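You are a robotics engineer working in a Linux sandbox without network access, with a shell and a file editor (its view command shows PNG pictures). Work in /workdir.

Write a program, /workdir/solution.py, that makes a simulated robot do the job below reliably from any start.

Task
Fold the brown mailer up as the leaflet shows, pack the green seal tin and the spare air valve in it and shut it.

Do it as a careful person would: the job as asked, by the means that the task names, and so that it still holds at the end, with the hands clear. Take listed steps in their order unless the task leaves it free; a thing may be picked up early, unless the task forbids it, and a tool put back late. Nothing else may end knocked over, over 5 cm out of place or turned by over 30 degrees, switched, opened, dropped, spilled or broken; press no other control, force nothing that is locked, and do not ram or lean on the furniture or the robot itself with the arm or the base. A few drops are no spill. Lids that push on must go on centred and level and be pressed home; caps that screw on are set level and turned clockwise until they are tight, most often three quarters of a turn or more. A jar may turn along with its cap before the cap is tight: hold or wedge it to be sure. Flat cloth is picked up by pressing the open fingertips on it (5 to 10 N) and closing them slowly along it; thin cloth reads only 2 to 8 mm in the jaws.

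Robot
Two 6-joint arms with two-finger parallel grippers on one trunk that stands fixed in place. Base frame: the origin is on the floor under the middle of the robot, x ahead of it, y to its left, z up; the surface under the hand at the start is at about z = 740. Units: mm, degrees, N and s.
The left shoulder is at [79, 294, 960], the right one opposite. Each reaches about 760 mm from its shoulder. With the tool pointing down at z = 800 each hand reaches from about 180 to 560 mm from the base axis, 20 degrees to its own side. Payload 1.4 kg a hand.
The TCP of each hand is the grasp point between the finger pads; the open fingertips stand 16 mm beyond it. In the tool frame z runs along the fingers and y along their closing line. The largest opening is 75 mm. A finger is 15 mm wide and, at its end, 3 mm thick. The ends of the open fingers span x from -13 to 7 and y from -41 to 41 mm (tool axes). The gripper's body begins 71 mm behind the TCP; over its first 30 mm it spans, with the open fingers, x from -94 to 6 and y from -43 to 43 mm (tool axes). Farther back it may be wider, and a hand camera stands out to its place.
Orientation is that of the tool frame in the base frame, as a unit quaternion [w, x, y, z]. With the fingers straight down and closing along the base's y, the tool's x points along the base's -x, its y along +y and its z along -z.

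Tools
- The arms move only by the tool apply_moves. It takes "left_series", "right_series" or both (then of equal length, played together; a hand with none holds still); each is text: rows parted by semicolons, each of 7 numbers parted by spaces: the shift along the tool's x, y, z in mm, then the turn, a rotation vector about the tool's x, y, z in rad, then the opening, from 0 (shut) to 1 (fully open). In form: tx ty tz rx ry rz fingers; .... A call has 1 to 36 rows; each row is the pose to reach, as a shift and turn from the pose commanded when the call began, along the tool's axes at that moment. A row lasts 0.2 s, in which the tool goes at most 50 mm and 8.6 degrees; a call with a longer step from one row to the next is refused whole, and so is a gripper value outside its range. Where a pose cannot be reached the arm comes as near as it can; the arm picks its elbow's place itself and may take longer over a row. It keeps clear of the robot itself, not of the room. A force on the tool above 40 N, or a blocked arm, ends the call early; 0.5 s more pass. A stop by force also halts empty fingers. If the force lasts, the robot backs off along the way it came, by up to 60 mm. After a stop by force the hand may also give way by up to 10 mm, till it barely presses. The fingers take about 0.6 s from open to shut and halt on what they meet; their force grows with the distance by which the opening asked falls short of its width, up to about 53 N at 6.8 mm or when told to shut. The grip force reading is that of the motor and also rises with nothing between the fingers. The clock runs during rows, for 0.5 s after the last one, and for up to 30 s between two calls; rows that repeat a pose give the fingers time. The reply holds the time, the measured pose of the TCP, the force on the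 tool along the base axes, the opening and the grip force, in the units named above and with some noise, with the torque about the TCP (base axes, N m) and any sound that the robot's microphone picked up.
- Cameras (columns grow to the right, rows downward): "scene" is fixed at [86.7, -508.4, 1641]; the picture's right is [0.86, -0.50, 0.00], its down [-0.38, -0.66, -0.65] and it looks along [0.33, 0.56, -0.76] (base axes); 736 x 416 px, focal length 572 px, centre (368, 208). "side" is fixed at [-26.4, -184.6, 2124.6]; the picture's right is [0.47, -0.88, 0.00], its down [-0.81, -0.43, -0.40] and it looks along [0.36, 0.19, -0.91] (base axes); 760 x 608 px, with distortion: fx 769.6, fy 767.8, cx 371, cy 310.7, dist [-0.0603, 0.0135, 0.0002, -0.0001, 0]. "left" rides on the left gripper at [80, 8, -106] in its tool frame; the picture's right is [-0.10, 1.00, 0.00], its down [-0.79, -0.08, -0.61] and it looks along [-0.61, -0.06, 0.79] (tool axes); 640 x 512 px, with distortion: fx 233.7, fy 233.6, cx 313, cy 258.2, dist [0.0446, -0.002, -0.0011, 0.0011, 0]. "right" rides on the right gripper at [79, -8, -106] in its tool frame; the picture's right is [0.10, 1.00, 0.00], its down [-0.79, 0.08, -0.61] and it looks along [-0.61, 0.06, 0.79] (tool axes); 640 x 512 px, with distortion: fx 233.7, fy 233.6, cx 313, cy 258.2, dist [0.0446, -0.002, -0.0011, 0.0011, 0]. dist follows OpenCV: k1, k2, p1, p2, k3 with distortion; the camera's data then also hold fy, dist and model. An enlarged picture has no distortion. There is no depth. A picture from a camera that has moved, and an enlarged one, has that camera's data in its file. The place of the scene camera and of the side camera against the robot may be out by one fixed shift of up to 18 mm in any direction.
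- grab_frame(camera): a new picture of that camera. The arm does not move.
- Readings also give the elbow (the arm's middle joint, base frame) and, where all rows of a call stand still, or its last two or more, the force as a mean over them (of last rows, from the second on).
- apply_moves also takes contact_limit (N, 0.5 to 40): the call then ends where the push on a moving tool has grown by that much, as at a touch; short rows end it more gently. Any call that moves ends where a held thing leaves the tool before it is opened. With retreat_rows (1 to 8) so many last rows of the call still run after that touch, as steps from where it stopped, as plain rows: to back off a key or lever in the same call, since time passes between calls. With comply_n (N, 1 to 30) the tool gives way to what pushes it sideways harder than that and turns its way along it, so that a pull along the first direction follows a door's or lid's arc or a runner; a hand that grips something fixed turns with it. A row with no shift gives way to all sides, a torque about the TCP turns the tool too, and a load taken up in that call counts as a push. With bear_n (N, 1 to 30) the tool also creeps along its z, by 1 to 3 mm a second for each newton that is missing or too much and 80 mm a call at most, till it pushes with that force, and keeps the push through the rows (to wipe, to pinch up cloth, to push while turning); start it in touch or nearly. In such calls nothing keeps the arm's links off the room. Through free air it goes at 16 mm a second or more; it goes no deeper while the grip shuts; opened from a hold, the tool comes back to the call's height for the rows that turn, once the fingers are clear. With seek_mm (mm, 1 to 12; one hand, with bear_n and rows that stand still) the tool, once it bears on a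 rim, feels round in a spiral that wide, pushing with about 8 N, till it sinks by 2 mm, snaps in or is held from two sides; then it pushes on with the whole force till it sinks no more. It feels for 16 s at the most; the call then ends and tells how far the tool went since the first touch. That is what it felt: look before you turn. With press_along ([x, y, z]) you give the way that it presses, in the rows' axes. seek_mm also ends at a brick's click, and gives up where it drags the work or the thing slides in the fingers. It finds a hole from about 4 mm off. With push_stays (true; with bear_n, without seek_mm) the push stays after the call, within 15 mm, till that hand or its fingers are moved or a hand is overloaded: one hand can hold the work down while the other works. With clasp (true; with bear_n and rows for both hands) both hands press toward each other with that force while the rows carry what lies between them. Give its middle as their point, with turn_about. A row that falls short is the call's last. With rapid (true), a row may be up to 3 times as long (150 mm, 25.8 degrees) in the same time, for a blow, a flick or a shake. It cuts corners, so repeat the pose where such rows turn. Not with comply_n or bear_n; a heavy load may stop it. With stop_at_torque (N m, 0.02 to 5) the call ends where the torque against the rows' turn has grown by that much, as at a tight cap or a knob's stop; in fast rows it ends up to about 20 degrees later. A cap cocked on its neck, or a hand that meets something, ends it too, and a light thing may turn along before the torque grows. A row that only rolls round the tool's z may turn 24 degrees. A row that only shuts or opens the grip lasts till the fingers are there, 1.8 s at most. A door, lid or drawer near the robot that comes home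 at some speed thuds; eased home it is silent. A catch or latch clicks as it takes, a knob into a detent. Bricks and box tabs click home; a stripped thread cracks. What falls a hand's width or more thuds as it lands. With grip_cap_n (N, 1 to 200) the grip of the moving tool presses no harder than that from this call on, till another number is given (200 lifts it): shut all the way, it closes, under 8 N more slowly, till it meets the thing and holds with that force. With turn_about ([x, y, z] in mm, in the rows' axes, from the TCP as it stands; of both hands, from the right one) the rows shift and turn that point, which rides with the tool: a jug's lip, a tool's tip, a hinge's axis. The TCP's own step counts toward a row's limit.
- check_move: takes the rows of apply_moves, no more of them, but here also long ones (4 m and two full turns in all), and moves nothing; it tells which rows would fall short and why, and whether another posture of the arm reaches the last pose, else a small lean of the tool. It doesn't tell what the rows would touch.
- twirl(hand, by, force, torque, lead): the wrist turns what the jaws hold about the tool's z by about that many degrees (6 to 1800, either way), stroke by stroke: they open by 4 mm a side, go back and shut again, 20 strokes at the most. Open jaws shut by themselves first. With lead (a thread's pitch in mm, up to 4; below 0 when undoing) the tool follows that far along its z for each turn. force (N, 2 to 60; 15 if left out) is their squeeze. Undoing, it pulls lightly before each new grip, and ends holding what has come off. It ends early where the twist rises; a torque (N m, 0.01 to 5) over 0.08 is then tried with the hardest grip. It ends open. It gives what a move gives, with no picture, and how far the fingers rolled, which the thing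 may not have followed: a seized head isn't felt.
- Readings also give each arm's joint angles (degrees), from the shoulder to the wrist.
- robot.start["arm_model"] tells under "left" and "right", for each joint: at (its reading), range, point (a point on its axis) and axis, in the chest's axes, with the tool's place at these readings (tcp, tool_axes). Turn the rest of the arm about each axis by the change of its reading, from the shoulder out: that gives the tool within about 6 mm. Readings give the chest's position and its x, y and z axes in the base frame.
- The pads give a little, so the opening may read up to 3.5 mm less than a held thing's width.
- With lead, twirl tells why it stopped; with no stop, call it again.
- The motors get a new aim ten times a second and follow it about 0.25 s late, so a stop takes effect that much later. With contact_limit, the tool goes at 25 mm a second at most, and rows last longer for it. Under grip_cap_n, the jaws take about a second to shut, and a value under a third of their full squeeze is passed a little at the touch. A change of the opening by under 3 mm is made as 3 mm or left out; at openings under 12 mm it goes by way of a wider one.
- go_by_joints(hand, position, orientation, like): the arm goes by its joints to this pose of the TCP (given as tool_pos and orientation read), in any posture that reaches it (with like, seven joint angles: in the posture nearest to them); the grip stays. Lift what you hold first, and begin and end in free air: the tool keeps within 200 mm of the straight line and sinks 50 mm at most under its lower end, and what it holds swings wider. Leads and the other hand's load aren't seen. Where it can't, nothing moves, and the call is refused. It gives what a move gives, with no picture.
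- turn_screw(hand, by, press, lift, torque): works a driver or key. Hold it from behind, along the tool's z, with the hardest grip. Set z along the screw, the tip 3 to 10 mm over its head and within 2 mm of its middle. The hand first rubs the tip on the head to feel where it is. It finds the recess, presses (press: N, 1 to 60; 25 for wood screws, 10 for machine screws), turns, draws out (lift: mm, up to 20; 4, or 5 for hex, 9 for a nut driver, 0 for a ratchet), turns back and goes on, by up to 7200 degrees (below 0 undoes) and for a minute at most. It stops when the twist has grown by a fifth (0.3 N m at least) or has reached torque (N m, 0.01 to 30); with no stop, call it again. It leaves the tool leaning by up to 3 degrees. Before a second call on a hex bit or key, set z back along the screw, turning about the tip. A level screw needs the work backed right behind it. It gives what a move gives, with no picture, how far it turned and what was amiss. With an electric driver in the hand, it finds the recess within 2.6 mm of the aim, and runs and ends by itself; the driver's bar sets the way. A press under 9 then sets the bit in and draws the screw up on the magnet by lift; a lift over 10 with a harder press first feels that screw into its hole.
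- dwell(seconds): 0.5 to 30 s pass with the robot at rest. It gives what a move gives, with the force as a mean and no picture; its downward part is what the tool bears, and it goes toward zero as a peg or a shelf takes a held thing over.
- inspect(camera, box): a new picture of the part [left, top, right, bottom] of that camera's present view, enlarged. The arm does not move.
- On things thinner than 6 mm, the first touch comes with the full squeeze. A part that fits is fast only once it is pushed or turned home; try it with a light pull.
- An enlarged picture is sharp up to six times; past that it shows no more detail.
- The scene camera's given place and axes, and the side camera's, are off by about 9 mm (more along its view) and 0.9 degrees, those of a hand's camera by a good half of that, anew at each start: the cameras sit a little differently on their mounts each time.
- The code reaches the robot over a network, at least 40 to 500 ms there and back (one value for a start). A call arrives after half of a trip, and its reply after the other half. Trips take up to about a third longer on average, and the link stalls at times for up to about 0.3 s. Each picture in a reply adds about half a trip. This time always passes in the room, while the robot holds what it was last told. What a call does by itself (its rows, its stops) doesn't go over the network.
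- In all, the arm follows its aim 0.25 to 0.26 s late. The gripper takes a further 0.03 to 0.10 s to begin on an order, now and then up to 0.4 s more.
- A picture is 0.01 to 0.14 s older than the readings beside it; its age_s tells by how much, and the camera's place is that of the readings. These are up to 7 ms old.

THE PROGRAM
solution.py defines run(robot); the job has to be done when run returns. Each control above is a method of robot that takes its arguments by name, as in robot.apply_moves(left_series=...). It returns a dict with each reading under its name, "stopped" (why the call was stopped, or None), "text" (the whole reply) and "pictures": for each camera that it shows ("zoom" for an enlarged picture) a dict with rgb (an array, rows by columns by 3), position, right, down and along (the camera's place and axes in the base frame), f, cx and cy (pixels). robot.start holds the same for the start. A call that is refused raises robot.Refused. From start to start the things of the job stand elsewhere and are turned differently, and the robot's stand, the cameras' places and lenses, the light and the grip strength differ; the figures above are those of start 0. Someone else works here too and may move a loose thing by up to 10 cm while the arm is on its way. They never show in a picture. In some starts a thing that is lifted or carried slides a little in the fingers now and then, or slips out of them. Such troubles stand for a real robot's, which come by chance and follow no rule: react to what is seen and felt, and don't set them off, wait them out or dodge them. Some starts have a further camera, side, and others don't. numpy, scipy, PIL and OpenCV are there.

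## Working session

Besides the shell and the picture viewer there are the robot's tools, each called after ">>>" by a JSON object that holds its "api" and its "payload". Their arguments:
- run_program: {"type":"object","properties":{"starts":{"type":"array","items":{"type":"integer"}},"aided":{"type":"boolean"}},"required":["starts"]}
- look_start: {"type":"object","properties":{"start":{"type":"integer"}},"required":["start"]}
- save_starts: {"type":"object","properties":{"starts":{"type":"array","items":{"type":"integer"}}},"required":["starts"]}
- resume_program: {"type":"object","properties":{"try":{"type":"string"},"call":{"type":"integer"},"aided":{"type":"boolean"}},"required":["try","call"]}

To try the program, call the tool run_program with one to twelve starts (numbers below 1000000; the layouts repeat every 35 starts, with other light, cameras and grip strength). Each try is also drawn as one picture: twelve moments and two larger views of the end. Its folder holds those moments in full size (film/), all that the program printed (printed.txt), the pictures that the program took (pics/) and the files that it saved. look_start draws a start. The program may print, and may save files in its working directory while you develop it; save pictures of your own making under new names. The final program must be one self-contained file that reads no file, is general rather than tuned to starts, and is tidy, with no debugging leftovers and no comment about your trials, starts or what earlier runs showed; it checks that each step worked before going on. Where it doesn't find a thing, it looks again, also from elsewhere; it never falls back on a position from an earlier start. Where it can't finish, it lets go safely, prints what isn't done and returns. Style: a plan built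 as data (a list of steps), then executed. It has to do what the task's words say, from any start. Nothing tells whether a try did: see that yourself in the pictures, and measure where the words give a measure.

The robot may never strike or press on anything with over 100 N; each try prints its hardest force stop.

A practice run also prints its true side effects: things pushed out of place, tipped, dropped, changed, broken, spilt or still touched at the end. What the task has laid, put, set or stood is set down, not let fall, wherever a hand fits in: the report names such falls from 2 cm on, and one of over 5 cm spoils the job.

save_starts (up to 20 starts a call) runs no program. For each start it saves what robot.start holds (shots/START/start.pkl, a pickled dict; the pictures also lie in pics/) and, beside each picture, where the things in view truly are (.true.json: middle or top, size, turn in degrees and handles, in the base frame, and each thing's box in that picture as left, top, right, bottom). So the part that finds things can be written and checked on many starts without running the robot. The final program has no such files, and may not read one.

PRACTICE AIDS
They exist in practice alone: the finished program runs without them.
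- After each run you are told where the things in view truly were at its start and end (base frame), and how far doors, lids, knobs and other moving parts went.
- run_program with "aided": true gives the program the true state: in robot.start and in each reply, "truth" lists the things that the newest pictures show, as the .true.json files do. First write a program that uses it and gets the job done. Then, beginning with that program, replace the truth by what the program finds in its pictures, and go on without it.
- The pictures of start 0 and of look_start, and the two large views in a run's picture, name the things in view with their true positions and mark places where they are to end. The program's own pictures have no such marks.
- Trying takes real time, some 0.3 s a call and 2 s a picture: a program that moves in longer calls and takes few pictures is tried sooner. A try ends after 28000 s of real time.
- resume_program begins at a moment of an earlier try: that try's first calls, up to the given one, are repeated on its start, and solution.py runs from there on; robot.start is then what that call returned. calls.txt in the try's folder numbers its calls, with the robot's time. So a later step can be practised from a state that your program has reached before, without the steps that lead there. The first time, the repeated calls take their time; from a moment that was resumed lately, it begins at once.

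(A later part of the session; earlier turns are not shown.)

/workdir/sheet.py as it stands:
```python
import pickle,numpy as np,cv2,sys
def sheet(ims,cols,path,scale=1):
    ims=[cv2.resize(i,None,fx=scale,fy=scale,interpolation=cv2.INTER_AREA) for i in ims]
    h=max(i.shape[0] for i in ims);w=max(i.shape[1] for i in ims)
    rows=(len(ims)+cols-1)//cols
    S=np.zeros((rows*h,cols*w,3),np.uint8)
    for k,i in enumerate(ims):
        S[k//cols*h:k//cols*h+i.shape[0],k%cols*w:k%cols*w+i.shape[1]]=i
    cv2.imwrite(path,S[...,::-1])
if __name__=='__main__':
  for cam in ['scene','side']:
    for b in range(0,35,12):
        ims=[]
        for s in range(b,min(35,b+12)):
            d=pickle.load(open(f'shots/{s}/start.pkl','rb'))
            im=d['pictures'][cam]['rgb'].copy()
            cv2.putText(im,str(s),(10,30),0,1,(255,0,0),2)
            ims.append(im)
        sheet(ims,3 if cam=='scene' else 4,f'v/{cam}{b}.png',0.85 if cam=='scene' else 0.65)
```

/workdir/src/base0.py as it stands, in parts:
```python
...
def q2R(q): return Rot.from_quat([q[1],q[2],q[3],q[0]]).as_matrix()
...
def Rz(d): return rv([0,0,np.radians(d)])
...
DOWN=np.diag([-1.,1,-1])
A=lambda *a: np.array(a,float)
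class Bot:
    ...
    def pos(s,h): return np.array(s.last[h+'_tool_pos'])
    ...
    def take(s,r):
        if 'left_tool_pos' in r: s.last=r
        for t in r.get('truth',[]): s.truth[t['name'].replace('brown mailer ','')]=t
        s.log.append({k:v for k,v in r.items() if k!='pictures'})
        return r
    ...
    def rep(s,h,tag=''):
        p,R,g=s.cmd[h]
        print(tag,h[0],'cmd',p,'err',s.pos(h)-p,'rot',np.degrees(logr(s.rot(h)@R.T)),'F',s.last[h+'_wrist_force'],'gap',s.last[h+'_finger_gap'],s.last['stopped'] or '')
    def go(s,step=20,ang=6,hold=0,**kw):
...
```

View /workdir/runs/006_start1/film.png

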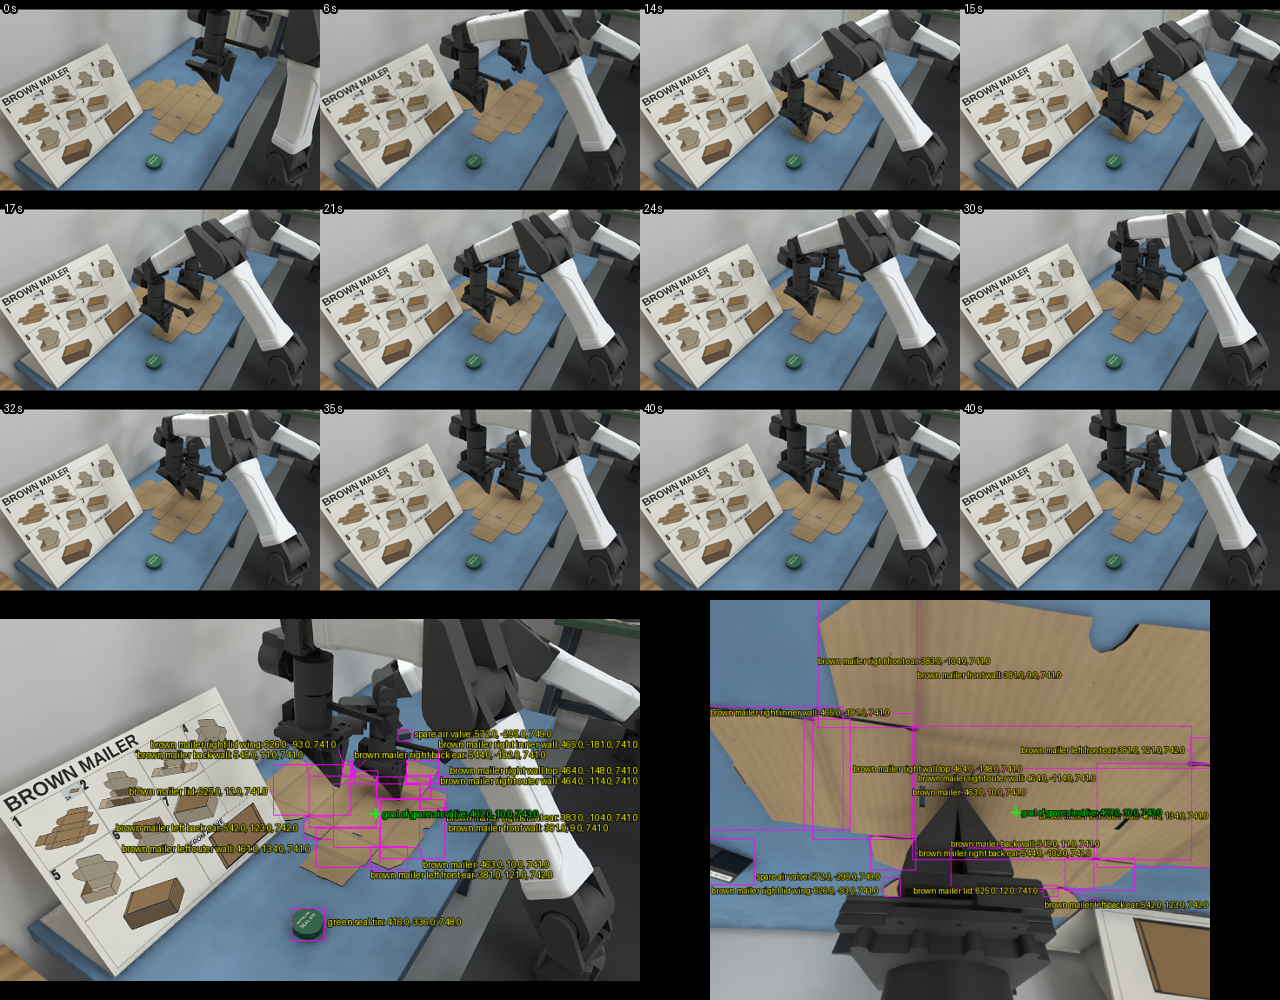

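```bash
cd /workdir; cat > src/kin.py <<'E'
SHOULDER={'left':A(60,300,960),'right':A(60,-300,960)}
def ik(h,p,R):
    """joint angles (yaw, shoulder, elbow, pitch, side, roll) and stretch; None when out of reach"""
    w=p+R@A(-44,0,-166.2)-SHOULDER[h]
    yaw=np.arctan2(w[1],w[0]); e=A(np.cos(yaw),np.sin(yaw),0); n=A(-e[1],e[0],0); z=R[:,2]
    lean=np.arctan2(z@e,z[2])%(2*np.pi); side=np.arcsin(np.clip(z@n,-1,1))
    r=w@e-20-74.1*np.sin(lean); u=w[2]-74.1*np.cos(lean); d=np.hypot(r,u)
    c=(d*d-264**2-252.2**2)/(2*264*252.2)
    el=np.arccos(np.clip(c,-1,1)); sh=np.arctan2(r,u)-np.arctan2(252.2*np.sin(el),264+252.2*np.cos(el))
    x0=e*np.cos(lean)-A(0,0,1)*np.sin(lean); y0=np.cross(z,x0)
    roll=np.arctan2(R[:,0]@y0,R[:,0]@x0)
    q=np.degrees([yaw,sh,el,lean-sh-el,side,roll]); q[2]+=13.8; q[3]-=13.8
    return q,d
def slack(h,p,R):
    q,d=ik(h,p,R)
    return min((512-d)/2,88-abs(q[3]),85-abs(q[4]),118-abs(q[5]),170-q[2],118-q[1])
E
cat src/base0.py src/kin.py > /tmp/t.py; cat >> /tmp/t.py <<'E'
print(ik('left',A(417.2,118.5,759.4),q2R([-0.003,0,1,-0.003])))
print(ik('right',A(350.4,-494.5,952.5),q2R([0.002,0.006,1,-0.004])))
E
python3 /tmp/t.py
cat > src/e2.py <<'E'
def run(robot):
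    b=Bot(robot)
    t=b.truth['brown mailer']; C=A(*t['centre'][:2],740); M=Rz(t['yaw'])
    W=lambda x,y,z: C+M@A(x,y,z)
    Rl=M@Rz(90)@DOWN
    def st(tag):
        b.rep('left',tag)
        b.take(robot.grab_frame(camera='left')); print('    ',[(k,b.truth['left '+k]['now']) for k in ('outer wall','wall top','inner wall') if 'left '+k in b.truth],b.truth['brown mailer']['centre'],b.truth['brown mailer']['tilt'])
    r=b.go(left=(W(-245,0,150),Rl,0),right=(W(30,0,120),Rl,0)); print(r['text'][:200])
    b.go(left=(W(-245,0,30),Rl,0),right=(W(30,0,30),Rl,0))
    b.go(left=(W(-245,0,11),Rl,0),right=(W(30,0,5),Rl,0),step=5,hold=2)
    b.rep('right'); st('down')
    b.go(left=(W(-205,0,11),),step=4,hold=2); st('push')
    for a in (5,10,20,30,45,60,75,90):
        r=np.radians(a); L=112
        b.go(left=(W(-93-L*np.cos(r),0,11+L*np.sin(r)),),step=4,hold=2); st(f'a{a}')
    b.go(left=(W(-200,0,200),)); st('rel')
    b.take(robot.dwell(seconds=5)); st('wait')
E
cat src/base0.py src/kin.py src/e2.py > solution.py
```

```text
(array([-24.2,  50.6,  83.8,  45.8,  -0.5, -24.2]), np.float64(422.9097602069201))
(array([-30.1,  25.4,  79.7,  74.5,  -0.3, -29.4]), np.float64(433.28488376718764))
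```

>>> {"api": "run_program", "payload": {"starts": [2], "aided": true}}

```text
start 2: the program ran to its end; ended at 39 s after 26 calls; force stops 0; side effects: parcel is still touched; picture: runs/007_start2/film.png
truly, at the start (base frame, mm): brown mailer middle [374.0, 7.0, 741.0], turned -99.0 degrees; green seal tin middle [331.0, 299.0, 748.0], turned -179.0 degrees; brown mailer inside top [378.0, 6.0, 743.0], turned -99.0 degrees; spare air valve middle [314.0, -303.0, 749.0], turned 92.0 degrees; brown mailer left front ear middle [313.0, 131.0, 741.0], turned to -0.0 degrees (shut 90.0, open 0.0); brown mailer left outer wall middle [394.0, 129.0, 741.0], turned to -0.0 degrees (shut 90.0, open 0.0); brown mailer left wall top middle [400.0, 162.0, 741.0], turned to -0.0 degrees (shut 90.0, open 0.0); brown mailer left inner wall middle [405.0, 195.0, 741.0], turned to -0.0 degrees (shut 90.0, open 0.0); brown mailer front wall middle [293.0, 20.0, 741.0], turned to 0.0 degrees (shut 90.0, open 0.0); brown mailer right front ear middle [276.0, -91.0, 741.0], turned to -0.0 degrees (shut 90.0, open 0.0); brown mailer left back ear middle [472.0, 104.0, 741.0], turned to 0.0 degrees (shut 90.0, open 0.0); brown mailer right outer wall middle [354.0, -116.0, 741.0], turned to -0.0 degrees (shut 90.0, open 0.0); brown mailer right wall top middle [348.0, -149.0, 741.0], turned to -0.0 degrees (shut 90.0, open 0.0); brown mailer right inner wall middle [343.0, -182.0, 741.0], turned to -0.0 degrees (shut 90.0, open 0.0); brown mailer back wall middle [455.0, -7.0, 741.0], turned to -0.0 degrees (shut 90.0, open 0.0); brown mailer right back ear middle [435.0, -118.0, 741.0], turned to 0.0 degrees (shut 90.0, open 0.0)
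truly, at the end (base frame, mm): brown mailer middle [374.0, 7.0, 741.0], turned -99.0 degrees; green seal tin middle [331.0, 299.0, 748.0], turned -179.0 degrees; brown mailer inside top [378.0, 6.0, 743.0], turned -99.0 degrees; spare air valve middle [314.0, -303.0, 749.0], turned 92.0 degrees; brown mailer back wall middle [455.0, -7.0, 741.0], turned to 0.0 degrees (shut 90.0, open 0.0); brown mailer front wall middle [293.0, 20.0, 741.0], turned to 0.0 degrees (shut 90.0, open 0.0); brown mailer right outer wall middle [354.0, -116.0, 742.0], turned to 0.0 degrees (shut 90.0, open 0.0); brown mailer right back ear middle [435.0, -118.0, 742.0], turned to 0.0 degrees (shut 90.0, open 0.0); brown mailer right front ear middle [276.0, -91.0, 742.0], turned to 0.0 degrees (shut 90.0, open 0.0); brown mailer right wall top middle [348.0, -149.0, 742.0], turned to -0.0 degrees (shut 90.0, open 0.0); brown mailer left outer wall middle [394.0, 129.0, 742.0], turned to 0.0 degrees (shut 90.0, open 0.0); brown mailer right inner wall middle [343.0, -182.0, 742.0], turned to -0.0 degrees (shut 90.0, open 0.0); brown mailer left back ear middle [472.0, 104.0, 742.0], turned to 0.0 degrees (shut 90.0, open 0.0); brown mailer left front ear middle [313.0, 131.0, 742.0], turned to 0.0 degrees (shut 90.0, open 0.0); brown mailer lid middle [534.0, -20.0, 741.0], turned to -0.0 degrees (shut 90.0, open 0.0); brown mailer right lid wing middle [517.0, -123.0, 741.0], turned to 0.0 degrees (shut 90.0, open 0.0)
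truly, parts that move: brown mailer left front ear turns from 90 (shut) to 0 (open) degrees: -0 at the start, -0 to -0 on the way, 0 at the end; brown mailer left outer wall turns from 90 (shut) to 0 (open) degrees: -0 at the start, -0 to 8.4 on the way, 0 at the end; brown mailer left wall top turns from 90 (shut) to 0 (open) degrees: -0 at the start, -0 to 14.6 on the way, 2.7 at the end; brown mailer left inner wall turns from 90 (shut) to 0 (open) degrees: -0 at the start, -1.6 to 13.9 on the way, -1.6 at the end; brown mailer front wall turns from 90 (shut) to 0 (open) degrees: 0 at the start, 0 to 0 on the way, 0 at the end; brown mailer right front ear turns from 90 (shut) to 0 (open) degrees: -0 at the start, -0 to -0 on the way, 0 at the end; brown mailer left back ear turns from 90 (shut) to 0 (open) degrees: 0 at the start, 0 to 0 on the way, 0 at the end; brown mailer right outer wall turns from 90 (shut) to 0 (open) degrees: -0 at the start, -0 to -0 on the way, 0 at the end
0.998, 0.001]
left_wrist_force: [-7.5, 1.0, -0.7]
left_torque: [-0.03, 0.01, 0.05]
left_finger_gap: 0.0
left_grip_force
 r cmd [369.3 -22.6 745. ] err [-2.8  0.2 12.8] rot [-0.1  0.8  0.4] F [1.9, -0.1, 20.9] gap 0.0 
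down l cmd [412.3 249.  751. ] err [-0.7 -0.1  3.1] rot [0.1 0.3 0.4] F [3.1, -1.1, 7.3] gap 0.0 
     [('outer wall', 0.0), ('wall top', -0.0), ('inner wall', -0.0)] [374.0, 7.0, 741.0] 0
push l cmd [406.1 209.5 751. ] err [ 1.7 16.5  3.2] rot [ 4.4 -0.5 -1.5] F [-0.7, 6.7, 8.0] gap 0.0 
     [('outer wall', 0.0), ('wall top', -0.0), ('inner wall', -0.0)] [374.0, 7.0, 741.0] 0
a5 l cmd [406.  209.1 760.8] err [ 1.2 14.2 -2.8] rot [ 4.  -0.4 -1.2] F [2.5, 5.3, -5.1] gap 0.0 
     [('outer wall', 0.4), ('wall top', 0.4), ('inner wall', 0.4)] [374.0, 7.0, 741.0] 0
a10 l cmd [405.8 207.8 770.4] err [ 1.6 14.3 -2.4] rot [ 4.  -0.4 -1.3] F [1.3, 5.2, -2.6] gap 0.0 
     [('outer wall', 1.5), ('wall top', 3.9), ('inner wall', 3.8)] [374.0, 7.0, 741.0] 0
a20 l cmd [405.  202.8 789.3] err [ 1.4 14.3 -2.8] rot [ 3.9 -0.3 -1.6] F [2.4, 4.8, -3.2] gap 0.0 
     [('outer wall', 4.5), ('wall top', 9.4), ('inner wall', 9.0)] [374.0, 7.0, 741.0] 0
a30 l cmd [403.7 194.7 807. ] err [ 2.  14.5 -2.1] rot [ 3.9 -0.3 -1.3] F [1.1, 4.3, -2.5] gap 0.0 
     [('outer wall', 8.4), ('wall top', 14.6), ('inner wall', 13.9)] [374.0, 6.0, 741.0] 0
a45 l cmd [400.9 177.1 830.2] err [ 0.2  1.8 -2.8] rot [ 0.5  0.1 -0.4] F [0.9, 0.1, -3.5] gap 0.0 
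     [('outer wall', 0.0), ('wall top', 2.7), ('inner wall', -1.6)] [374.0, 6.0, 741.0] 0
a60 l cmd [397.3 154.2 848. ] err [-0.   1.4 -3. ] rot [ 0.5  0.2 -0.4] F [1.7, 1.0, -3.6] gap 0.0 
     [('outer wall', 0.0), ('wall top', 2.7), ('inner wall', -1.6)] [374.0, 6.0, 741.0] 0
a75 l cmd [393.1 127.5 859.2] err [ 0.8  0.7 -0.3] rot [ 0.2 -0.2 -0.4] F [-5.4, 3.4, -1.1] gap 0.0 
     [('outer wall', 0.0), ('wall top', 2.7), ('inner wall', -1.6)] [374.0, 6.0, 741.0] 0
a90 l cmd [388.5  98.9 863. ] err [ 2.6  5.6 -0.4] rot [ 0.1 -0.5 -0.5] F [-6.7, 5.0, -0.2] gap 0.0 
     [('outer wall', 0.0), ('wall top', 2.7), ('inner wall', -1.6)] [374.0, 7.0, 741.0] 0
rel l cmd [405.3 204.5 940. ] err [ 3.   4.3 -3. ] rot [ 0.3 -0.1  0.6] F [1.0, -0.2, -3.2] gap 0.0 
     [('outer wall', 0.0), ('wall top', 2.7), ('inner wall', -1.6)] [374.0, 7.0, 741.0] 0
wait l cmd [405.3 204.5 940. ] err [ 2.3  4.8 -2.6] rot [ 0.3 -0.   0.4] F [5.3, -0.9, 0.0] gap 0.0 
     [('outer wall', 0.0), ('wall top', 2.7), ('inner wall', -1.6)] [374.0, 7.0, 741.0] 0
```

```bash
cd /workdir; cat >> src/kin.py <<'E'
def frame(z,x):
    z=np.array(z,float); z/=np.linalg.norm(z); x=np.array(x,float); x=x-z*(x@z); x/=np.linalg.norm(x)
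    return np.c_[x,np.cross(z,x),z]
def cs(d): return np.cos(np.radians(d))
def sn(d): return np.sin(np.radians(d))
E
cat > src/e3.py <<'E'
def run(robot):
    b=Bot(robot)
    t=b.truth['brown mailer']; C=A(*t['centre'][:2],740); M=Rz(t['yaw'])
    W=lambda x,y,z: C+M@A(x,y,z)
    Rl=M@Rz(90)@DOWN
    def st(tag,cam='left'):
        b.rep('left',tag)
        b.take(robot.grab_frame(camera=cam)); print('    ',[(k,b.truth['left '+k]['now']) for k in ('outer wall','wall top','inner wall') if 'left '+k in b.truth],b.truth['brown mailer']['centre'],b.truth['brown mailer']['tilt'])
    def tip(x,y,z,tilt):
        R=M@frame((sn(tilt),0,-cs(tilt)),(0,-1,0))
        return (W(x,y,z)-R@A(0,0,16),R,0)
    r=b.go(left=tip(-245,0,150,50),right=(W(75,0,120),Rl,0))
    b.go(left=tip(-245,0,20,50),right=(W(75,0,30),Rl,0))
    b.go(left=tip(-245,0,-4,50),right=(W(75,0,5),Rl,0),step=5,hold=2)
    b.rep('right'); st('down')
    b.go(left=tip(-210,0,-4,50),step=4,hold=2); st('push')
    b.go(left=tip(-208,0,12,50),step=4,hold=2); st('lift')
    b.go(left=tip(-180,0,15,50),step=4,hold=2); st('in')
    b.go(left=tip(-140,0,25,50),step=4,hold=2); st('in')
    for x,z in ((-115,40),(-93,45),(-75,42),(-58,30),(-45,22)):
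        b.go(left=tip(x,0,z,50),step=4,hold=2); st(f'x{x}')
        b.go(left=tip(-150,0,15,50),step=8,hold=2); st('   rel')
    b.take(robot.dwell(seconds=10)); st('wait')
    b.take(robot.dwell(seconds=30)); st('wait')
E
cat src/base0.py src/kin.py src/e3.py > solution.py
```

```text
(no output)
```

>>> {"api": "run_program", "payload": {"starts": [2], "aided": true}}

```text
start 2: the program ran to its end; ended at 105 s after 36 calls; force stops 0; side effects: parcel leaflet is still touched; picture: runs/008_start2/film.png
truly, at the start (base frame, mm): brown mailer middle [374.0, 7.0, 741.0], turned -99.0 degrees; green seal tin middle [331.0, 299.0, 748.0], turned -179.0 degrees; brown mailer inside top [378.0, 6.0, 743.0], turned -99.0 degrees; spare air valve middle [314.0, -303.0, 749.0], turned 92.0 degrees; brown mailer left front ear middle [313.0, 131.0, 741.0], turned to -0.0 degrees (shut 90.0, open 0.0); brown mailer left outer wall middle [394.0, 129.0, 741.0], turned to -0.0 degrees (shut 90.0, open 0.0); brown mailer left wall top middle [400.0, 162.0, 741.0], turned to -0.0 degrees (shut 90.0, open 0.0); brown mailer left inner wall middle [405.0, 195.0, 741.0], turned to -0.0 degrees (shut 90.0, open 0.0); brown mailer front wall middle [293.0, 20.0, 741.0], turned to 0.0 degrees (shut 90.0, open 0.0); brown mailer right front ear middle [276.0, -91.0, 741.0], turned to -0.0 degrees (shut 90.0, open 0.0); brown mailer left back ear middle [472.0, 104.0, 741.0], turned to 0.0 degrees (shut 90.0, open 0.0); brown mailer right outer wall middle [354.0, -116.0, 741.0], turned to -0.0 degrees (shut 90.0, open 0.0); brown mailer right wall top middle [348.0, -149.0, 741.0], turned to -0.0 degrees (shut 90.0, open 0.0); brown mailer right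 inner wall middle [343.0, -182.0, 741.0], turned to -0.0 degrees (shut 90.0, open 0.0); brown mailer back wall middle [455.0, -7.0, 741.0], turned to -0.0 degrees (shut 90.0, open 0.0); brown mailer right back ear middle [435.0, -118.0, 741.0], turned to 0.0 degrees (shut 90.0, open 0.0)
truly, at the end (base frame, mm): brown mailer middle [374.0, 7.0, 741.0], turned -99.0 degrees; green seal tin middle [331.0, 299.0, 748.0], turned -179.0 degrees; brown mailer inside top [378.0, 6.0, 743.0], turned -99.0 degrees; spare air valve middle [314.0, -303.0, 749.0], turned 92.0 degrees; brown mailer left wall top middle [400.0, 162.0, 741.0], turned to -0.0 degrees (shut 90.0, open 0.0); brown mailer left inner wall middle [405.0, 195.0, 741.0], turned to -0.0 degrees (shut 90.0, open 0.0); brown mailer left outer wall middle [394.0, 129.0, 741.0], turned to -0.0 degrees (shut 90.0, open 0.0); brown mailer right outer wall middle [354.0, -116.0, 741.0], turned to -0.0 degrees (shut 90.0, open 0.0); brown mailer right wall top middle [348.0, -149.0, 741.0], turned to -0.0 degrees (shut 90.0, open 0.0); brown mailer left back ear middle [472.0, 104.0, 741.0], turned to 0.0 degrees (shut 90.0, open 0.0); brown mailer right front ear middle [276.0, -91.0, 741.0], turned to -0.0 degrees (shut 90.0, open 0.0); brown mailer right back ear middle [435.0, -118.0, 741.0], turned to 0.0 degrees (shut 90.0, open 0.0); brown mailer left front ear middle [313.0, 131.0, 741.0], turned to -0.0 degrees (shut 90.0, open 0.0); brown mailer right inner wall middle [343.0, -182.0, 741.0], turned to -0.0 degrees (shut 90.0, open 0.0); brown mailer front wall middle [293.0, 20.0, 741.0], turned to 0.0 degrees (shut 90.0, open 0.0); brown mailer back wall middle [455.0, -7.0, 741.0], turned to -0.0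 degrees (shut 90.0, open 0.0)
truly, parts that move: brown mailer left front ear turns from 90 (shut) to 0 (open) degrees: -0 at the start, -0 to -0 on the way, -0 at the end; brown mailer left outer wall turns from 90 (shut) to 0 (open) degrees: -0 at the start, -0 to -0 on the way, -0 at the end; brown mailer left wall top turns from 90 (shut) to 0 (open) degrees: -0 at the start, -0 to -0 on the way, -0 at the end; brown mailer left inner wall turns from 90 (shut) to 0 (open) degrees: -0 at the start, -0 to -0 on the way, -0 at the end; brown mailer front wall turns from 90 (shut) to 0 (open) degrees: 0 at the start, 0 to 0 on the way, 0 at the end; brown mailer right front ear turns from 90 (shut) to 0 (open) degrees: -0 at the start, -0 to -0 on the way, -0 at the end; brown mailer left back ear turns from 90 (shut) to 0 (open) degrees: 0 at the start, 0 to 0 on the way, 0 at the end; brown mailer right outer wall turns from 90 (shut) to 0 (open) degrees: -0 at the start, -0 to -0 on the way, -0 at the end
] err [-1.1  2.8 -7. ] rot [ 0.5 -1.6 -0.9] F [6.2, 2.1, -3.6] gap 0.0 
     [('outer wall', -0.0), ('wall top', -0.0), ('inner wall', -0.0)] [374.0, 7.0, 741.0] 0
x-115 l cmd [393.9 132.7 790.3] err [-1.6  3.3 -7.9] rot [ 0.7 -1.7 -0.9] F [3.0, 1.2, -4.2] gap 0.0 
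     [('outer wall', -0.0), ('wall top', -0.0), ('inner wall', -0.0)] [374.0, 7.0, 741.0] 0
   rel l cmd [399.4 167.3 765.3] err [ 2.   0.5 -3.9] rot [ 0.5 -2.1 -0.4] F [-6.6, -1.8, 3.3] gap 0.0 
     [('outer wall', -0.0), ('wall top', -0.0), ('inner wall', -0.0)] [374.0, 7.0, 741.0] 0
x-93 l cmd [390.5 111.  795.3] err [-1.4  2.5 -7.3] rot [ 0.6 -1.7 -0.7] F [7.1, 1.5, -3.1] gap 0.0 
     [('outer wall', -0.0), ('wall top', -0.0), ('inner wall', -0.0)] [374.0, 7.0, 741.0] 0
   rel l cmd [399.4 167.3 765.3] err [ 2.2  0.9 -3.6] rot [ 0.4 -2.1 -0.4] F [-5.3, -2.3, 3.3] gap 0.0 
     [('outer wall', -0.0), ('wall top', -0.0), ('inner wall', -0.0)] [374.0, 7.0, 741.0] 0
x-75 l cmd [387.6  93.2 792.3] err [-1.9  2.6 -6.7] rot [ 0.4 -1.7 -0.7] F [5.3, 0.5, -4.3] gap 0.0 
     [('outer wall', -0.0), ('wall top', -0.0), ('inner wall', -0.0)] [374.0, 7.0, 741.0] 0
   rel l cmd [399.4 167.3 765.3] err [ 2.   0.3 -3.3] rot [ 0.4 -2.1 -0.4] F [-6.6, -2.7, 3.4] gap 0.0 
     [('outer wall', -0.0), ('wall top', -0.0), ('inner wall', -0.0)] [374.0, 7.0, 741.0] 0
x-58 l cmd [385.   76.4 780.3] err [-2.1  2.1 -6.5] rot [ 0.2 -1.7 -0.7] F [5.8, -0.5, -4.3] gap 0.0 
     [('outer wall', -0.0), ('wall top', -0.0), ('inner wall', -0.0)] [374.0, 7.0, 741.0] 0
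   rel l cmd [399.4 167.3 765.3] err [ 2.2  0.4 -3.4] rot [ 0.4 -2.1 -0.4] F [-7.5, -0.5, 4.3] gap 0.0 
     [('outer wall', -0.0), ('wall top', -0.0), ('inner wall', -0.0)] [374.0, 7.0, 741.0] 0
x-45 l cmd [383.   63.6 772.3] err [-2.1  1.7 -5.5] rot [-0.1 -1.6 -0.9] F [4.7, -0.1, -3.5] gap 0.0 
     [('outer wall', -0.0), ('wall top', -0.0), ('inner wall', -0.0)] [374.0, 7.0, 741.0] 0
   rel l cmd [399.4 167.3 765.3] err [ 2.4  0.2 -3.8] rot [ 0.4 -2.1 -0.4] F [-6.7, -1.2, 3.0] gap 0.0 
     [('outer wall', -0.0), ('wall top', -0.0), ('inner wall', -0.0)] [374.0, 7.0, 741.0] 0
wait l cmd [399.4 167.3 765.3] err [ 2.4  0.3 -3.9] rot [ 0.4 -2.1 -0.4] F [-3.3, -2.2, 2.0] gap 0.0 
     [('outer wall', -0.0), ('wall top', -0.0), ('inner wall', -0.0)] [374.0, 7.0, 741.0] 0
wait l cmd [399.4 167.3 765.3] err [ 2.4  0.3 -3.7] rot [ 0.3 -2.1 -0.4] F [-0.1, -1.5, 1.4] gap 0.0 
     [('outer wall', -0.0), ('wall top', -0.0), ('inner wall', -0.0)] [374.0, 7.0, 741.0] 0
```

```bash
cd /workdir; grep cmd runs/008_start2/printed.txt | head -5 | cut -c1-200; python3 - <<'E'
import cv2,glob
from sheet import sheet
fs=sorted(glob.glob('runs/008_start2/pics/*left.png'))
sheet([cv2.imread(f)[...,::-1] for f in fs[1:4]]+[cv2.imread(sorted(glob.glob('runs/008_start2/film/*.png'))[2])[...,::-1]],2,'v/a.png',1)
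E
```

```text
 r cmd [357.2 -70.2 787.7] err [0. 0. 0.] rot [0. 0. 0.] F [1.4, 1.0, -2.8] gap 0.0 stopped in row 8 (left hand): the arm was blocked; the commanded pose is now the measured one
down l cmd [408.8 261.2 803.5] err [0. 0. 0.] rot [0. 0. 0.] F [5.3, 1.8, -2.6] gap 0.0 stopped in row 8 (left hand): the arm was blocked; the commanded pose is now the measured one
push l cmd [402.2 240.2 778.8] err [0. 0. 0.] rot [0. 0. 0.] F [-3.3, 2.5, 8.7] gap 0.0 stopped in row 18 (left hand): the arm was blocked (forearm on something outside); the commanded pose is now the
lift l cmd [408.5 224.5 762.3] err [-11.4   5.7   7.9] rot [0.3 3.4 0.1] F [-7.9, 10.8, 14.1] gap 0.0 
in l cmd [393.7 225.8 773.5] err [0. 0. 0.] rot [0. 0. 0.] F [-4.5, 1.0, 7.0] gap 0.0 stopped in row 3 (left hand): the arm was blocked (forearm on something outside); the commanded pose is now the me
```

View /workdir/v/a.png

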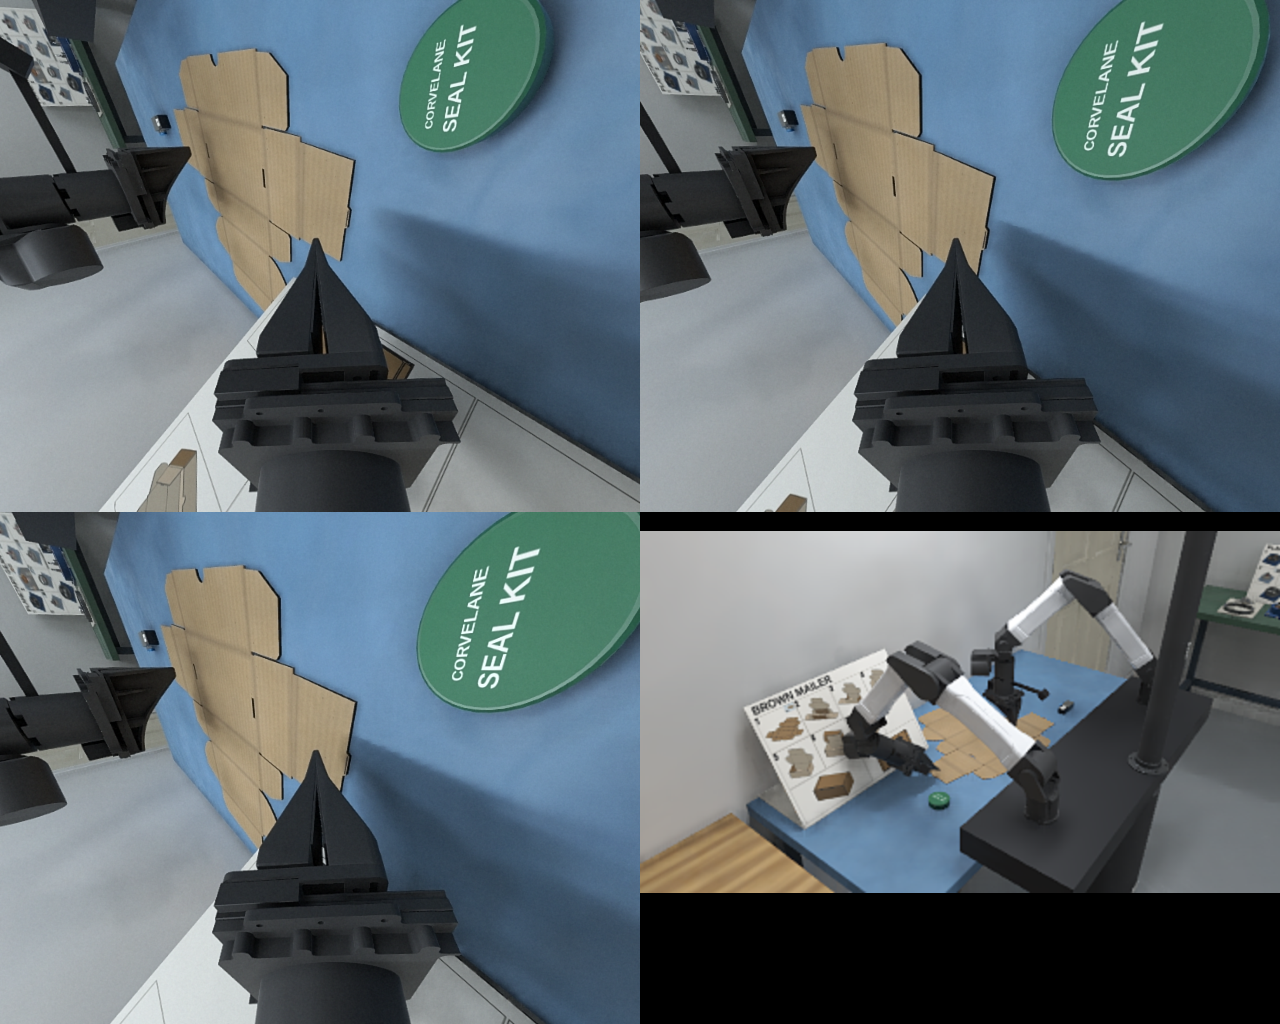

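```bash
cd /workdir; cat > src/e3.py <<'E'
def run(robot):
    b=Bot(robot)
    t=b.truth['brown mailer']; C=A(*t['centre'][:2],740); M=Rz(t['yaw'])
    W=lambda x,y,z: C+M@A(-x,y,z)
    Rl=M@Rz(90)@DOWN
    def st(tag,cam='right'):
        h='right'
        b.take(robot.grab_frame(camera=cam)); print(tag,M.T@(b.pos(h)-b.cmd[h][0]),b.last['stopped'] or '',[b.truth['right '+k]['now'] for k in ('outer wall','wall top','inner wall') if 'right '+k in b.truth],b.truth['brown mailer']['tilt'])
    def tip(x,y,z,tilt):
        R=M@frame((-sn(tilt),0,-cs(tilt)),(0,-1,0))
        return (W(x,y,z)-R@A(0,0,16),R,0)
    r=b.go(right=tip(-245,0,150,50),left=(W(75,0,120),Rl,0))
    b.go(right=tip(-245,0,20,50),left=(W(75,0,30),Rl,0))
    b.go(right=tip(-245,0,-3,50),left=(W(75,0,5),Rl,0),step=5,hold=2)
    st('down')
    b.go(right=tip(-210,0,-3,50),step=4,hold=2); st('push')
    b.go(right=tip(-208,0,16,50),step=4,hold=2); st('lift')
    b.go(right=tip(-180,0,18,50),step=4,hold=2); st('in')
    b.go(right=tip(-140,0,25,50),step=4,hold=2); st('in')
    for x,z in ((-115,40),(-93,45),(-75,42),(-58,30),(-45,22)):
        b.go(right=tip(x,0,z,50),step=4,hold=2); st(f'x{x}')
        b.go(right=tip(-170,0,15,50),step=8,hold=2); st('   rel')
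    b.take(robot.dwell(seconds=10)); st('wait')
    b.take(robot.dwell(seconds=30)); st('wait')
E
cat src/base0.py src/kin.py src/e3.py > solution.py
```

```text
(no output)
```

>>> {"api": "run_program", "payload": {"starts": [2], "aided": true}}

```text
start 2: the program ran to its end; ended at 110 s after 36 calls; force stops 1, the hardest at 40 N; side effects: parcel is still touched; picture: runs/009_start2/film.png
truly, at the start (base frame, mm): brown mailer middle [374.0, 7.0, 741.0], turned -99.0 degrees; green seal tin middle [331.0, 299.0, 748.0], turned -179.0 degrees; brown mailer inside top [378.0, 6.0, 743.0], turned -99.0 degrees; spare air valve middle [314.0, -303.0, 749.0], turned 92.0 degrees; brown mailer left front ear middle [313.0, 131.0, 741.0], turned to -0.0 degrees (shut 90.0, open 0.0); brown mailer left outer wall middle [394.0, 129.0, 741.0], turned to -0.0 degrees (shut 90.0, open 0.0); brown mailer left wall top middle [400.0, 162.0, 741.0], turned to -0.0 degrees (shut 90.0, open 0.0); brown mailer left inner wall middle [405.0, 195.0, 741.0], turned to -0.0 degrees (shut 90.0, open 0.0); brown mailer front wall middle [293.0, 20.0, 741.0], turned to 0.0 degrees (shut 90.0, open 0.0); brown mailer right front ear middle [276.0, -91.0, 741.0], turned to -0.0 degrees (shut 90.0, open 0.0); brown mailer left back ear middle [472.0, 104.0, 741.0], turned to 0.0 degrees (shut 90.0, open 0.0); brown mailer right outer wall middle [354.0, -116.0, 741.0], turned to -0.0 degrees (shut 90.0, open 0.0); brown mailer right wall top middle [348.0, -149.0, 741.0], turned to -0.0 degrees (shut 90.0, open 0.0); brown mailer right inner wall middle [343.0, -182.0, 741.0], turned to -0.0 degrees (shut 90.0, open 0.0); brown mailer back wall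 middle [455.0, -7.0, 741.0], turned to -0.0 degrees (shut 90.0, open 0.0); brown mailer right back ear middle [435.0, -118.0, 741.0], turned to 0.0 degrees (shut 90.0, open 0.0)
truly, at the end (base frame, mm): brown mailer middle [374.0, 13.0, 741.0], turned -100.0 degrees; green seal tin middle [331.0, 299.0, 748.0], turned -179.0 degrees; brown mailer inside top [378.0, 12.0, 743.0], turned -100.0 degrees; spare air valve middle [314.0, -303.0, 749.0], turned 92.0 degrees; brown mailer right inner wall middle [341.0, -175.0, 741.0], turned to 0.0 degrees (shut 90.0, open 0.0); brown mailer right wall top middle [347.0, -143.0, 742.0], turned to -0.0 degrees (shut 90.0, open 0.0); brown mailer left outer wall middle [395.0, 135.0, 741.0], turned to 0.0 degrees (shut 90.0, open 0.0); brown mailer right outer wall middle [353.0, -109.0, 742.0], turned to 0.0 degrees (shut 90.0, open 0.0); brown mailer left wall top middle [400.0, 168.0, 741.0], turned to -0.0 degrees (shut 90.0, open 0.0); brown mailer left front ear middle [313.0, 137.0, 742.0], turned to 0.0 degrees (shut 90.0, open 0.0); brown mailer left back ear middle [472.0, 110.0, 742.0], turned to 0.0 degrees (shut 90.0, open 0.0); brown mailer right back ear middle [434.0, -112.0, 742.0], turned to 0.0 degrees (shut 90.0, open 0.0); brown mailer right front ear middle [275.0, -84.0, 742.0], turned to 0.0 degrees (shut 90.0, open 0.0); brown mailer left inner wall middle [406.0, 201.0, 741.0], turned to -0.0 degrees (shut 90.0, open 0.0); brown mailer front wall middle [293.0, 27.0, 742.0], turned to 0.0 degrees (shut 90.0, open 0.0); brown mailer back wall middle [455.0, -1.0, 741.0], turned to -0.0 degrees (shut 90.0, open 0.0)
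truly, parts that move: brown mailer left front ear turns from 90 (shut) to 0 (open) degrees: -0 at the start, -0 to -0 on the way, 0 at the end; brown mailer left outer wall turns from 90 (shut) to 0 (open) degrees: -0 at the start, -0 to -0 on the way, 0 at the end; brown mailer left wall top turns from 90 (shut) to 0 (open) degrees: -0 at the start, -0 to -0 on the way, -0 at the end; brown mailer left inner wall turns from 90 (shut) to 0 (open) degrees: -0 at the start, -0 to -0 on the way, -0 at the end; brown mailer front wall turns from 90 (shut) to 0 (open) degrees: 0 at the start, 0 to 0 on the way, 0 at the end; brown mailer right front ear turns from 90 (shut) to 0 (open) degrees: -0 at the start, -0 to -0 on the way, 0 at the end; brown mailer left back ear turns from 90 (shut) to 0 (open) degrees: 0 at the start, 0 to 0 on the way, 0 at the end; brown mailer right outer wall turns from 90 (shut) to 0 (open) degrees: -0 at the start, -0 to -0 on the way, 0 at the end
down [-0.4 -2.3  8.4]  [-0.0, -0.0, -0.0] 0
push [0. 0. 0.] stopped in row 8 (right hand): the force on the tool passed its limit at 40 N (the readings are from after the stop); the commanded pose is now the measured one [0.0, -0.0, -0.0] 0
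lift [ 0.9 -2.4 -3.4]  [0.0, -0.0, -0.0] 0
in [ 0.7 -3.3 -4.6]  [0.0, -0.0, -0.0] 0
in [ 1.  -4.3 -4.9]  [0.0, -0.0, -0.0] 0
x-115 [ 1.4 -4.9 -5.7]  [0.0, -0.0, -0.0] 0
   rel [ 1.7  0.2 -4.1]  [0.0, -0.0, 0.0] 0
x-93 [ 1.9 -6.1 -6. ]  [0.0, -0.0, 0.0] 0
   rel [ 1.7  0.6 -4.3]  [-0.0, -0.0, 0.0] 0
x-75 [ 2.1 -6.  -6.6]  [0.0, -0.0, 0.0] 0
   rel [ 1.2  0.8 -4.1]  [0.0, -0.0, 0.0] 0
x-58 [ 1.8 -4.7 -4.3]  [0.0, -0.0, 0.0] 0
   rel [ 1.1  0.3 -4.2]  [0.0, -0.0, 0.0] 0
x-45 [ 1.7 -5.3 -4.8]  [0.0, -0.0, 0.0] 0
   rel [-0.3 -0.7 -4.1]  [0.0, -0.0, 0.0] 0
wait [ 0.2 -1.6 -3.9]  [0.0, -0.0, 0.0] 0
wait [ 0.4 -1.3 -3.7]  [0.0, -0.0, 0.0] 0
```

```bash
cd /workdir; python3 - <<'E'
s=open('src/e3.py').read()
a=s.index("    r=b.go(right=tip(-245,0,150");e=s.index("    b.go(right=tip(-180")
s=s[:a]+'''    r=b.go(right=tip(-235,25,150,20),left=(W(75,0,120),Rl,0))
    b.go(right=tip(-235,25,20,20),left=(W(75,0,30),Rl,0))
    b.go(right=tip(-235,25,-3,20),left=(W(75,0,5),Rl,0),step=5,hold=2)
    st('down')
    b.go(right=tip(-212,25,-3,20),step=4,hold=2); st('push')
    b.go(right=tip(-209,25,25,20),step=4,hold=2); st('lift')
    b.go(right=tip(-209,25,25,50),step=4,ang=3,hold=2); st('tilt')
'''+s[e:]
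open('src/e3.py','w').write(s)
E
cat src/base0.py src/kin.py src/e3.py > solution.py
```

```text
(no output)
```

>>> {"api": "run_program", "payload": {"starts": [2], "aided": true}}

```text
start 2: the program ran to its end; ended at 114 s after 38 calls; force stops 0; side effects: parcel is still touched; picture: runs/010_start2/film.png
truly, at the start (base frame, mm): brown mailer middle [374.0, 7.0, 741.0], turned -99.0 degrees; green seal tin middle [331.0, 299.0, 748.0], turned -179.0 degrees; brown mailer inside top [378.0, 6.0, 743.0], turned -99.0 degrees; spare air valve middle [314.0, -303.0, 749.0], turned 92.0 degrees; brown mailer left front ear middle [313.0, 131.0, 741.0], turned to -0.0 degrees (shut 90.0, open 0.0); brown mailer left outer wall middle [394.0, 129.0, 741.0], turned to -0.0 degrees (shut 90.0, open 0.0); brown mailer left wall top middle [400.0, 162.0, 741.0], turned to -0.0 degrees (shut 90.0, open 0.0); brown mailer left inner wall middle [405.0, 195.0, 741.0], turned to -0.0 degrees (shut 90.0, open 0.0); brown mailer front wall middle [293.0, 20.0, 741.0], turned to 0.0 degrees (shut 90.0, open 0.0); brown mailer right front ear middle [276.0, -91.0, 741.0], turned to -0.0 degrees (shut 90.0, open 0.0); brown mailer left back ear middle [472.0, 104.0, 741.0], turned to 0.0 degrees (shut 90.0, open 0.0); brown mailer right outer wall middle [354.0, -116.0, 741.0], turned to -0.0 degrees (shut 90.0, open 0.0); brown mailer right wall top middle [348.0, -149.0, 741.0], turned to -0.0 degrees (shut 90.0, open 0.0); brown mailer right inner wall middle [343.0, -182.0, 741.0], turned to -0.0 degrees (shut 90.0, open 0.0); brown mailer back wall middle [455.0, -7.0, 741.0], turned to -0.0 degrees (shut 90.0, open 0.0); brown mailer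 right back ear middle [435.0, -118.0, 741.0], turned to 0.0 degrees (shut 90.0, open 0.0)
truly, at the end (base frame, mm): brown mailer middle [374.0, 6.0, 741.0], turned -99.0 degrees; green seal tin middle [331.0, 299.0, 748.0], turned -179.0 degrees; brown mailer inside top [378.0, 6.0, 743.0], turned -99.0 degrees; spare air valve middle [314.0, -303.0, 749.0], turned 92.0 degrees; brown mailer right inner wall middle [343.0, -182.0, 741.0], turned to 0.0 degrees (shut 90.0, open 0.0); brown mailer right wall top middle [348.0, -149.0, 741.0], turned to -0.0 degrees (shut 90.0, open 0.0); brown mailer left outer wall middle [393.0, 129.0, 741.0], turned to 0.0 degrees (shut 90.0, open 0.0); brown mailer right outer wall middle [354.0, -116.0, 741.0], turned to -0.0 degrees (shut 90.0, open 0.0); brown mailer left wall top middle [399.0, 162.0, 741.0], turned to -0.0 degrees (shut 90.0, open 0.0); brown mailer left back ear middle [471.0, 105.0, 741.0], turned to 0.0 degrees (shut 90.0, open 0.0); brown mailer left front ear middle [312.0, 130.0, 741.0], turned to 0.0 degrees (shut 90.0, open 0.0); brown mailer right front ear middle [276.0, -92.0, 742.0], turned to -0.0 degrees (shut 90.0, open 0.0); brown mailer right back ear middle [435.0, -117.0, 742.0], turned to -0.0 degrees (shut 90.0, open 0.0); brown mailer left inner wall middle [404.0, 195.0, 741.0], turned to -0.0 degrees (shut 90.0, open 0.0); brown mailer front wall middle [293.0, 20.0, 742.0], turned to 0.0 degrees (shut 90.0, open 0.0); brown mailer back wall middle [455.0, -7.0, 741.0], turned to 0.0 degrees (shut 90.0, open 0.0)
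truly, parts that move: brown mailer left front ear turns from 90 (shut) to 0 (open) degrees: -0 at the start, -0 to -0 on the way, 0 at the end; brown mailer left outer wall turns from 90 (shut) to 0 (open) degrees: -0 at the start, -0 to -0 on the way, 0 at the end; brown mailer left wall top turns from 90 (shut) to 0 (open) degrees: -0 at the start, -0 to -0 on the way, -0 at the end; brown mailer left inner wall turns from 90 (shut) to 0 (open) degrees: -0 at the start, -0 to -0 on the way, -0 at the end; brown mailer front wall turns from 90 (shut) to 0 (open) degrees: 0 at the start, 0 to 0 on the way, 0 at the end; brown mailer right front ear turns from 90 (shut) to 0 (open) degrees: -0 at the start, -0 to -0 on the way, -0 at the end; brown mailer left back ear turns from 90 (shut) to 0 (open) degrees: 0 at the start, 0 to 0 on the way, 0 at the end; brown mailer right outer wall turns from 90 (shut) to 0 (open) degrees: -0 at the start, -0 to -0 on the way, -0 at the end
down [ 0.9 -1.6  4.5]  [-0.0, -0.0, -0.0] 0
push [19.8 -3.4  3.5]  [-0.0, -0.0, 0.0] 0
lift [ 2.   0.2 -2.9]  [-0.0, -0.0, 0.0] 0
tilt [ 0.6 -1.2 -0.1]  [-0.0, -0.0, 0.0] 0
in [ 0.4 -2.1 -0.8]  [-0.0, -0.0, 0.0] 0
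in [-0.2 -2.4  0.2]  [-0.0, -0.0, 0.0] 0
x-115 [ 0.7 -3.6 -0.3]  [-0.0, -0.0, 0.0] 0
   rel [ 0.2  1.  -0.2]  [-0.0, -0.0, 0.0] 0
x-93 [ 1.  -3.2 -0.8]  [-0.0, -0.0, 0.0] 0
   rel [ 0.2  0.7 -0.6]  [-0.0, -0.0, 0.0] 0
x-75 [ 1.2 -3.4 -0.9]  [-0.0, -0.0, 0.0] 0
   rel [ 0.8  1.4 -0.2]  [-0.0, -0.0, 0.0] 0
x-58 [ 0.2 -3.2  1.3]  [-0.0, -0.0, 0.0] 0
   rel [-0.1  0.3 -1.1]  [-0.0, -0.0, 0.0] 0
x-45 [ 0.8 -3.   1.3]  [-0.0, -0.0, 0.0] 0
   rel [ 0.5 -0.7 -2.2]  [-0.0, -0.0, 0.0] 0
wait [ 0.6 -0.3 -1.8]  [-0.0, -0.0, 0.0] 0
wait [ 0.9 -0.1 -1. ]  [-0.0, -0.0, 0.0] 0
```

```bash
cd /workdir; python3 - <<'E'
s=open('src/e3.py').read()
a=s.index("    r=b.go(right=tip(-235,25,150");e=s.index("    for x,z in")
s=s[:a]+'''    r=b.go(right=tip(-235,25,150,0),left=(W(75,0,120),Rl,0),step=40)
    b.go(right=tip(-235,25,20,0),left=(W(75,0,30),Rl,0),step=40)
    b.go(right=tip(-235,25,-4,0),left=(W(75,0,5),Rl,0),step=8)
    b.go(right=tip(-205,25,-3,0),step=6); st('push')
    b.go(right=tip(-203,25,22,0),step=6); st('lift')
    b.go(right=tip(-207,25,22,50),step=4,ang=5); st('tilt')
    b.go(right=[tip(-180,0,18,50),tip(-140,0,25,50)],step=8); st('in')
'''+s[e:].replace('step=4,hold=2','step=10').replace('step=8,hold=2','step=15').replace("    b.take(robot.dwell(seconds=30)); st('wait')\n","").replace("    for x,z in","    if b.truth['right outer wall']['now']<5: return\n    for x,z in")
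open('src/e3.py','w').write(s)
E
cat src/base0.py src/kin.py src/e3.py > solution.py
```

```text
(no output)
```

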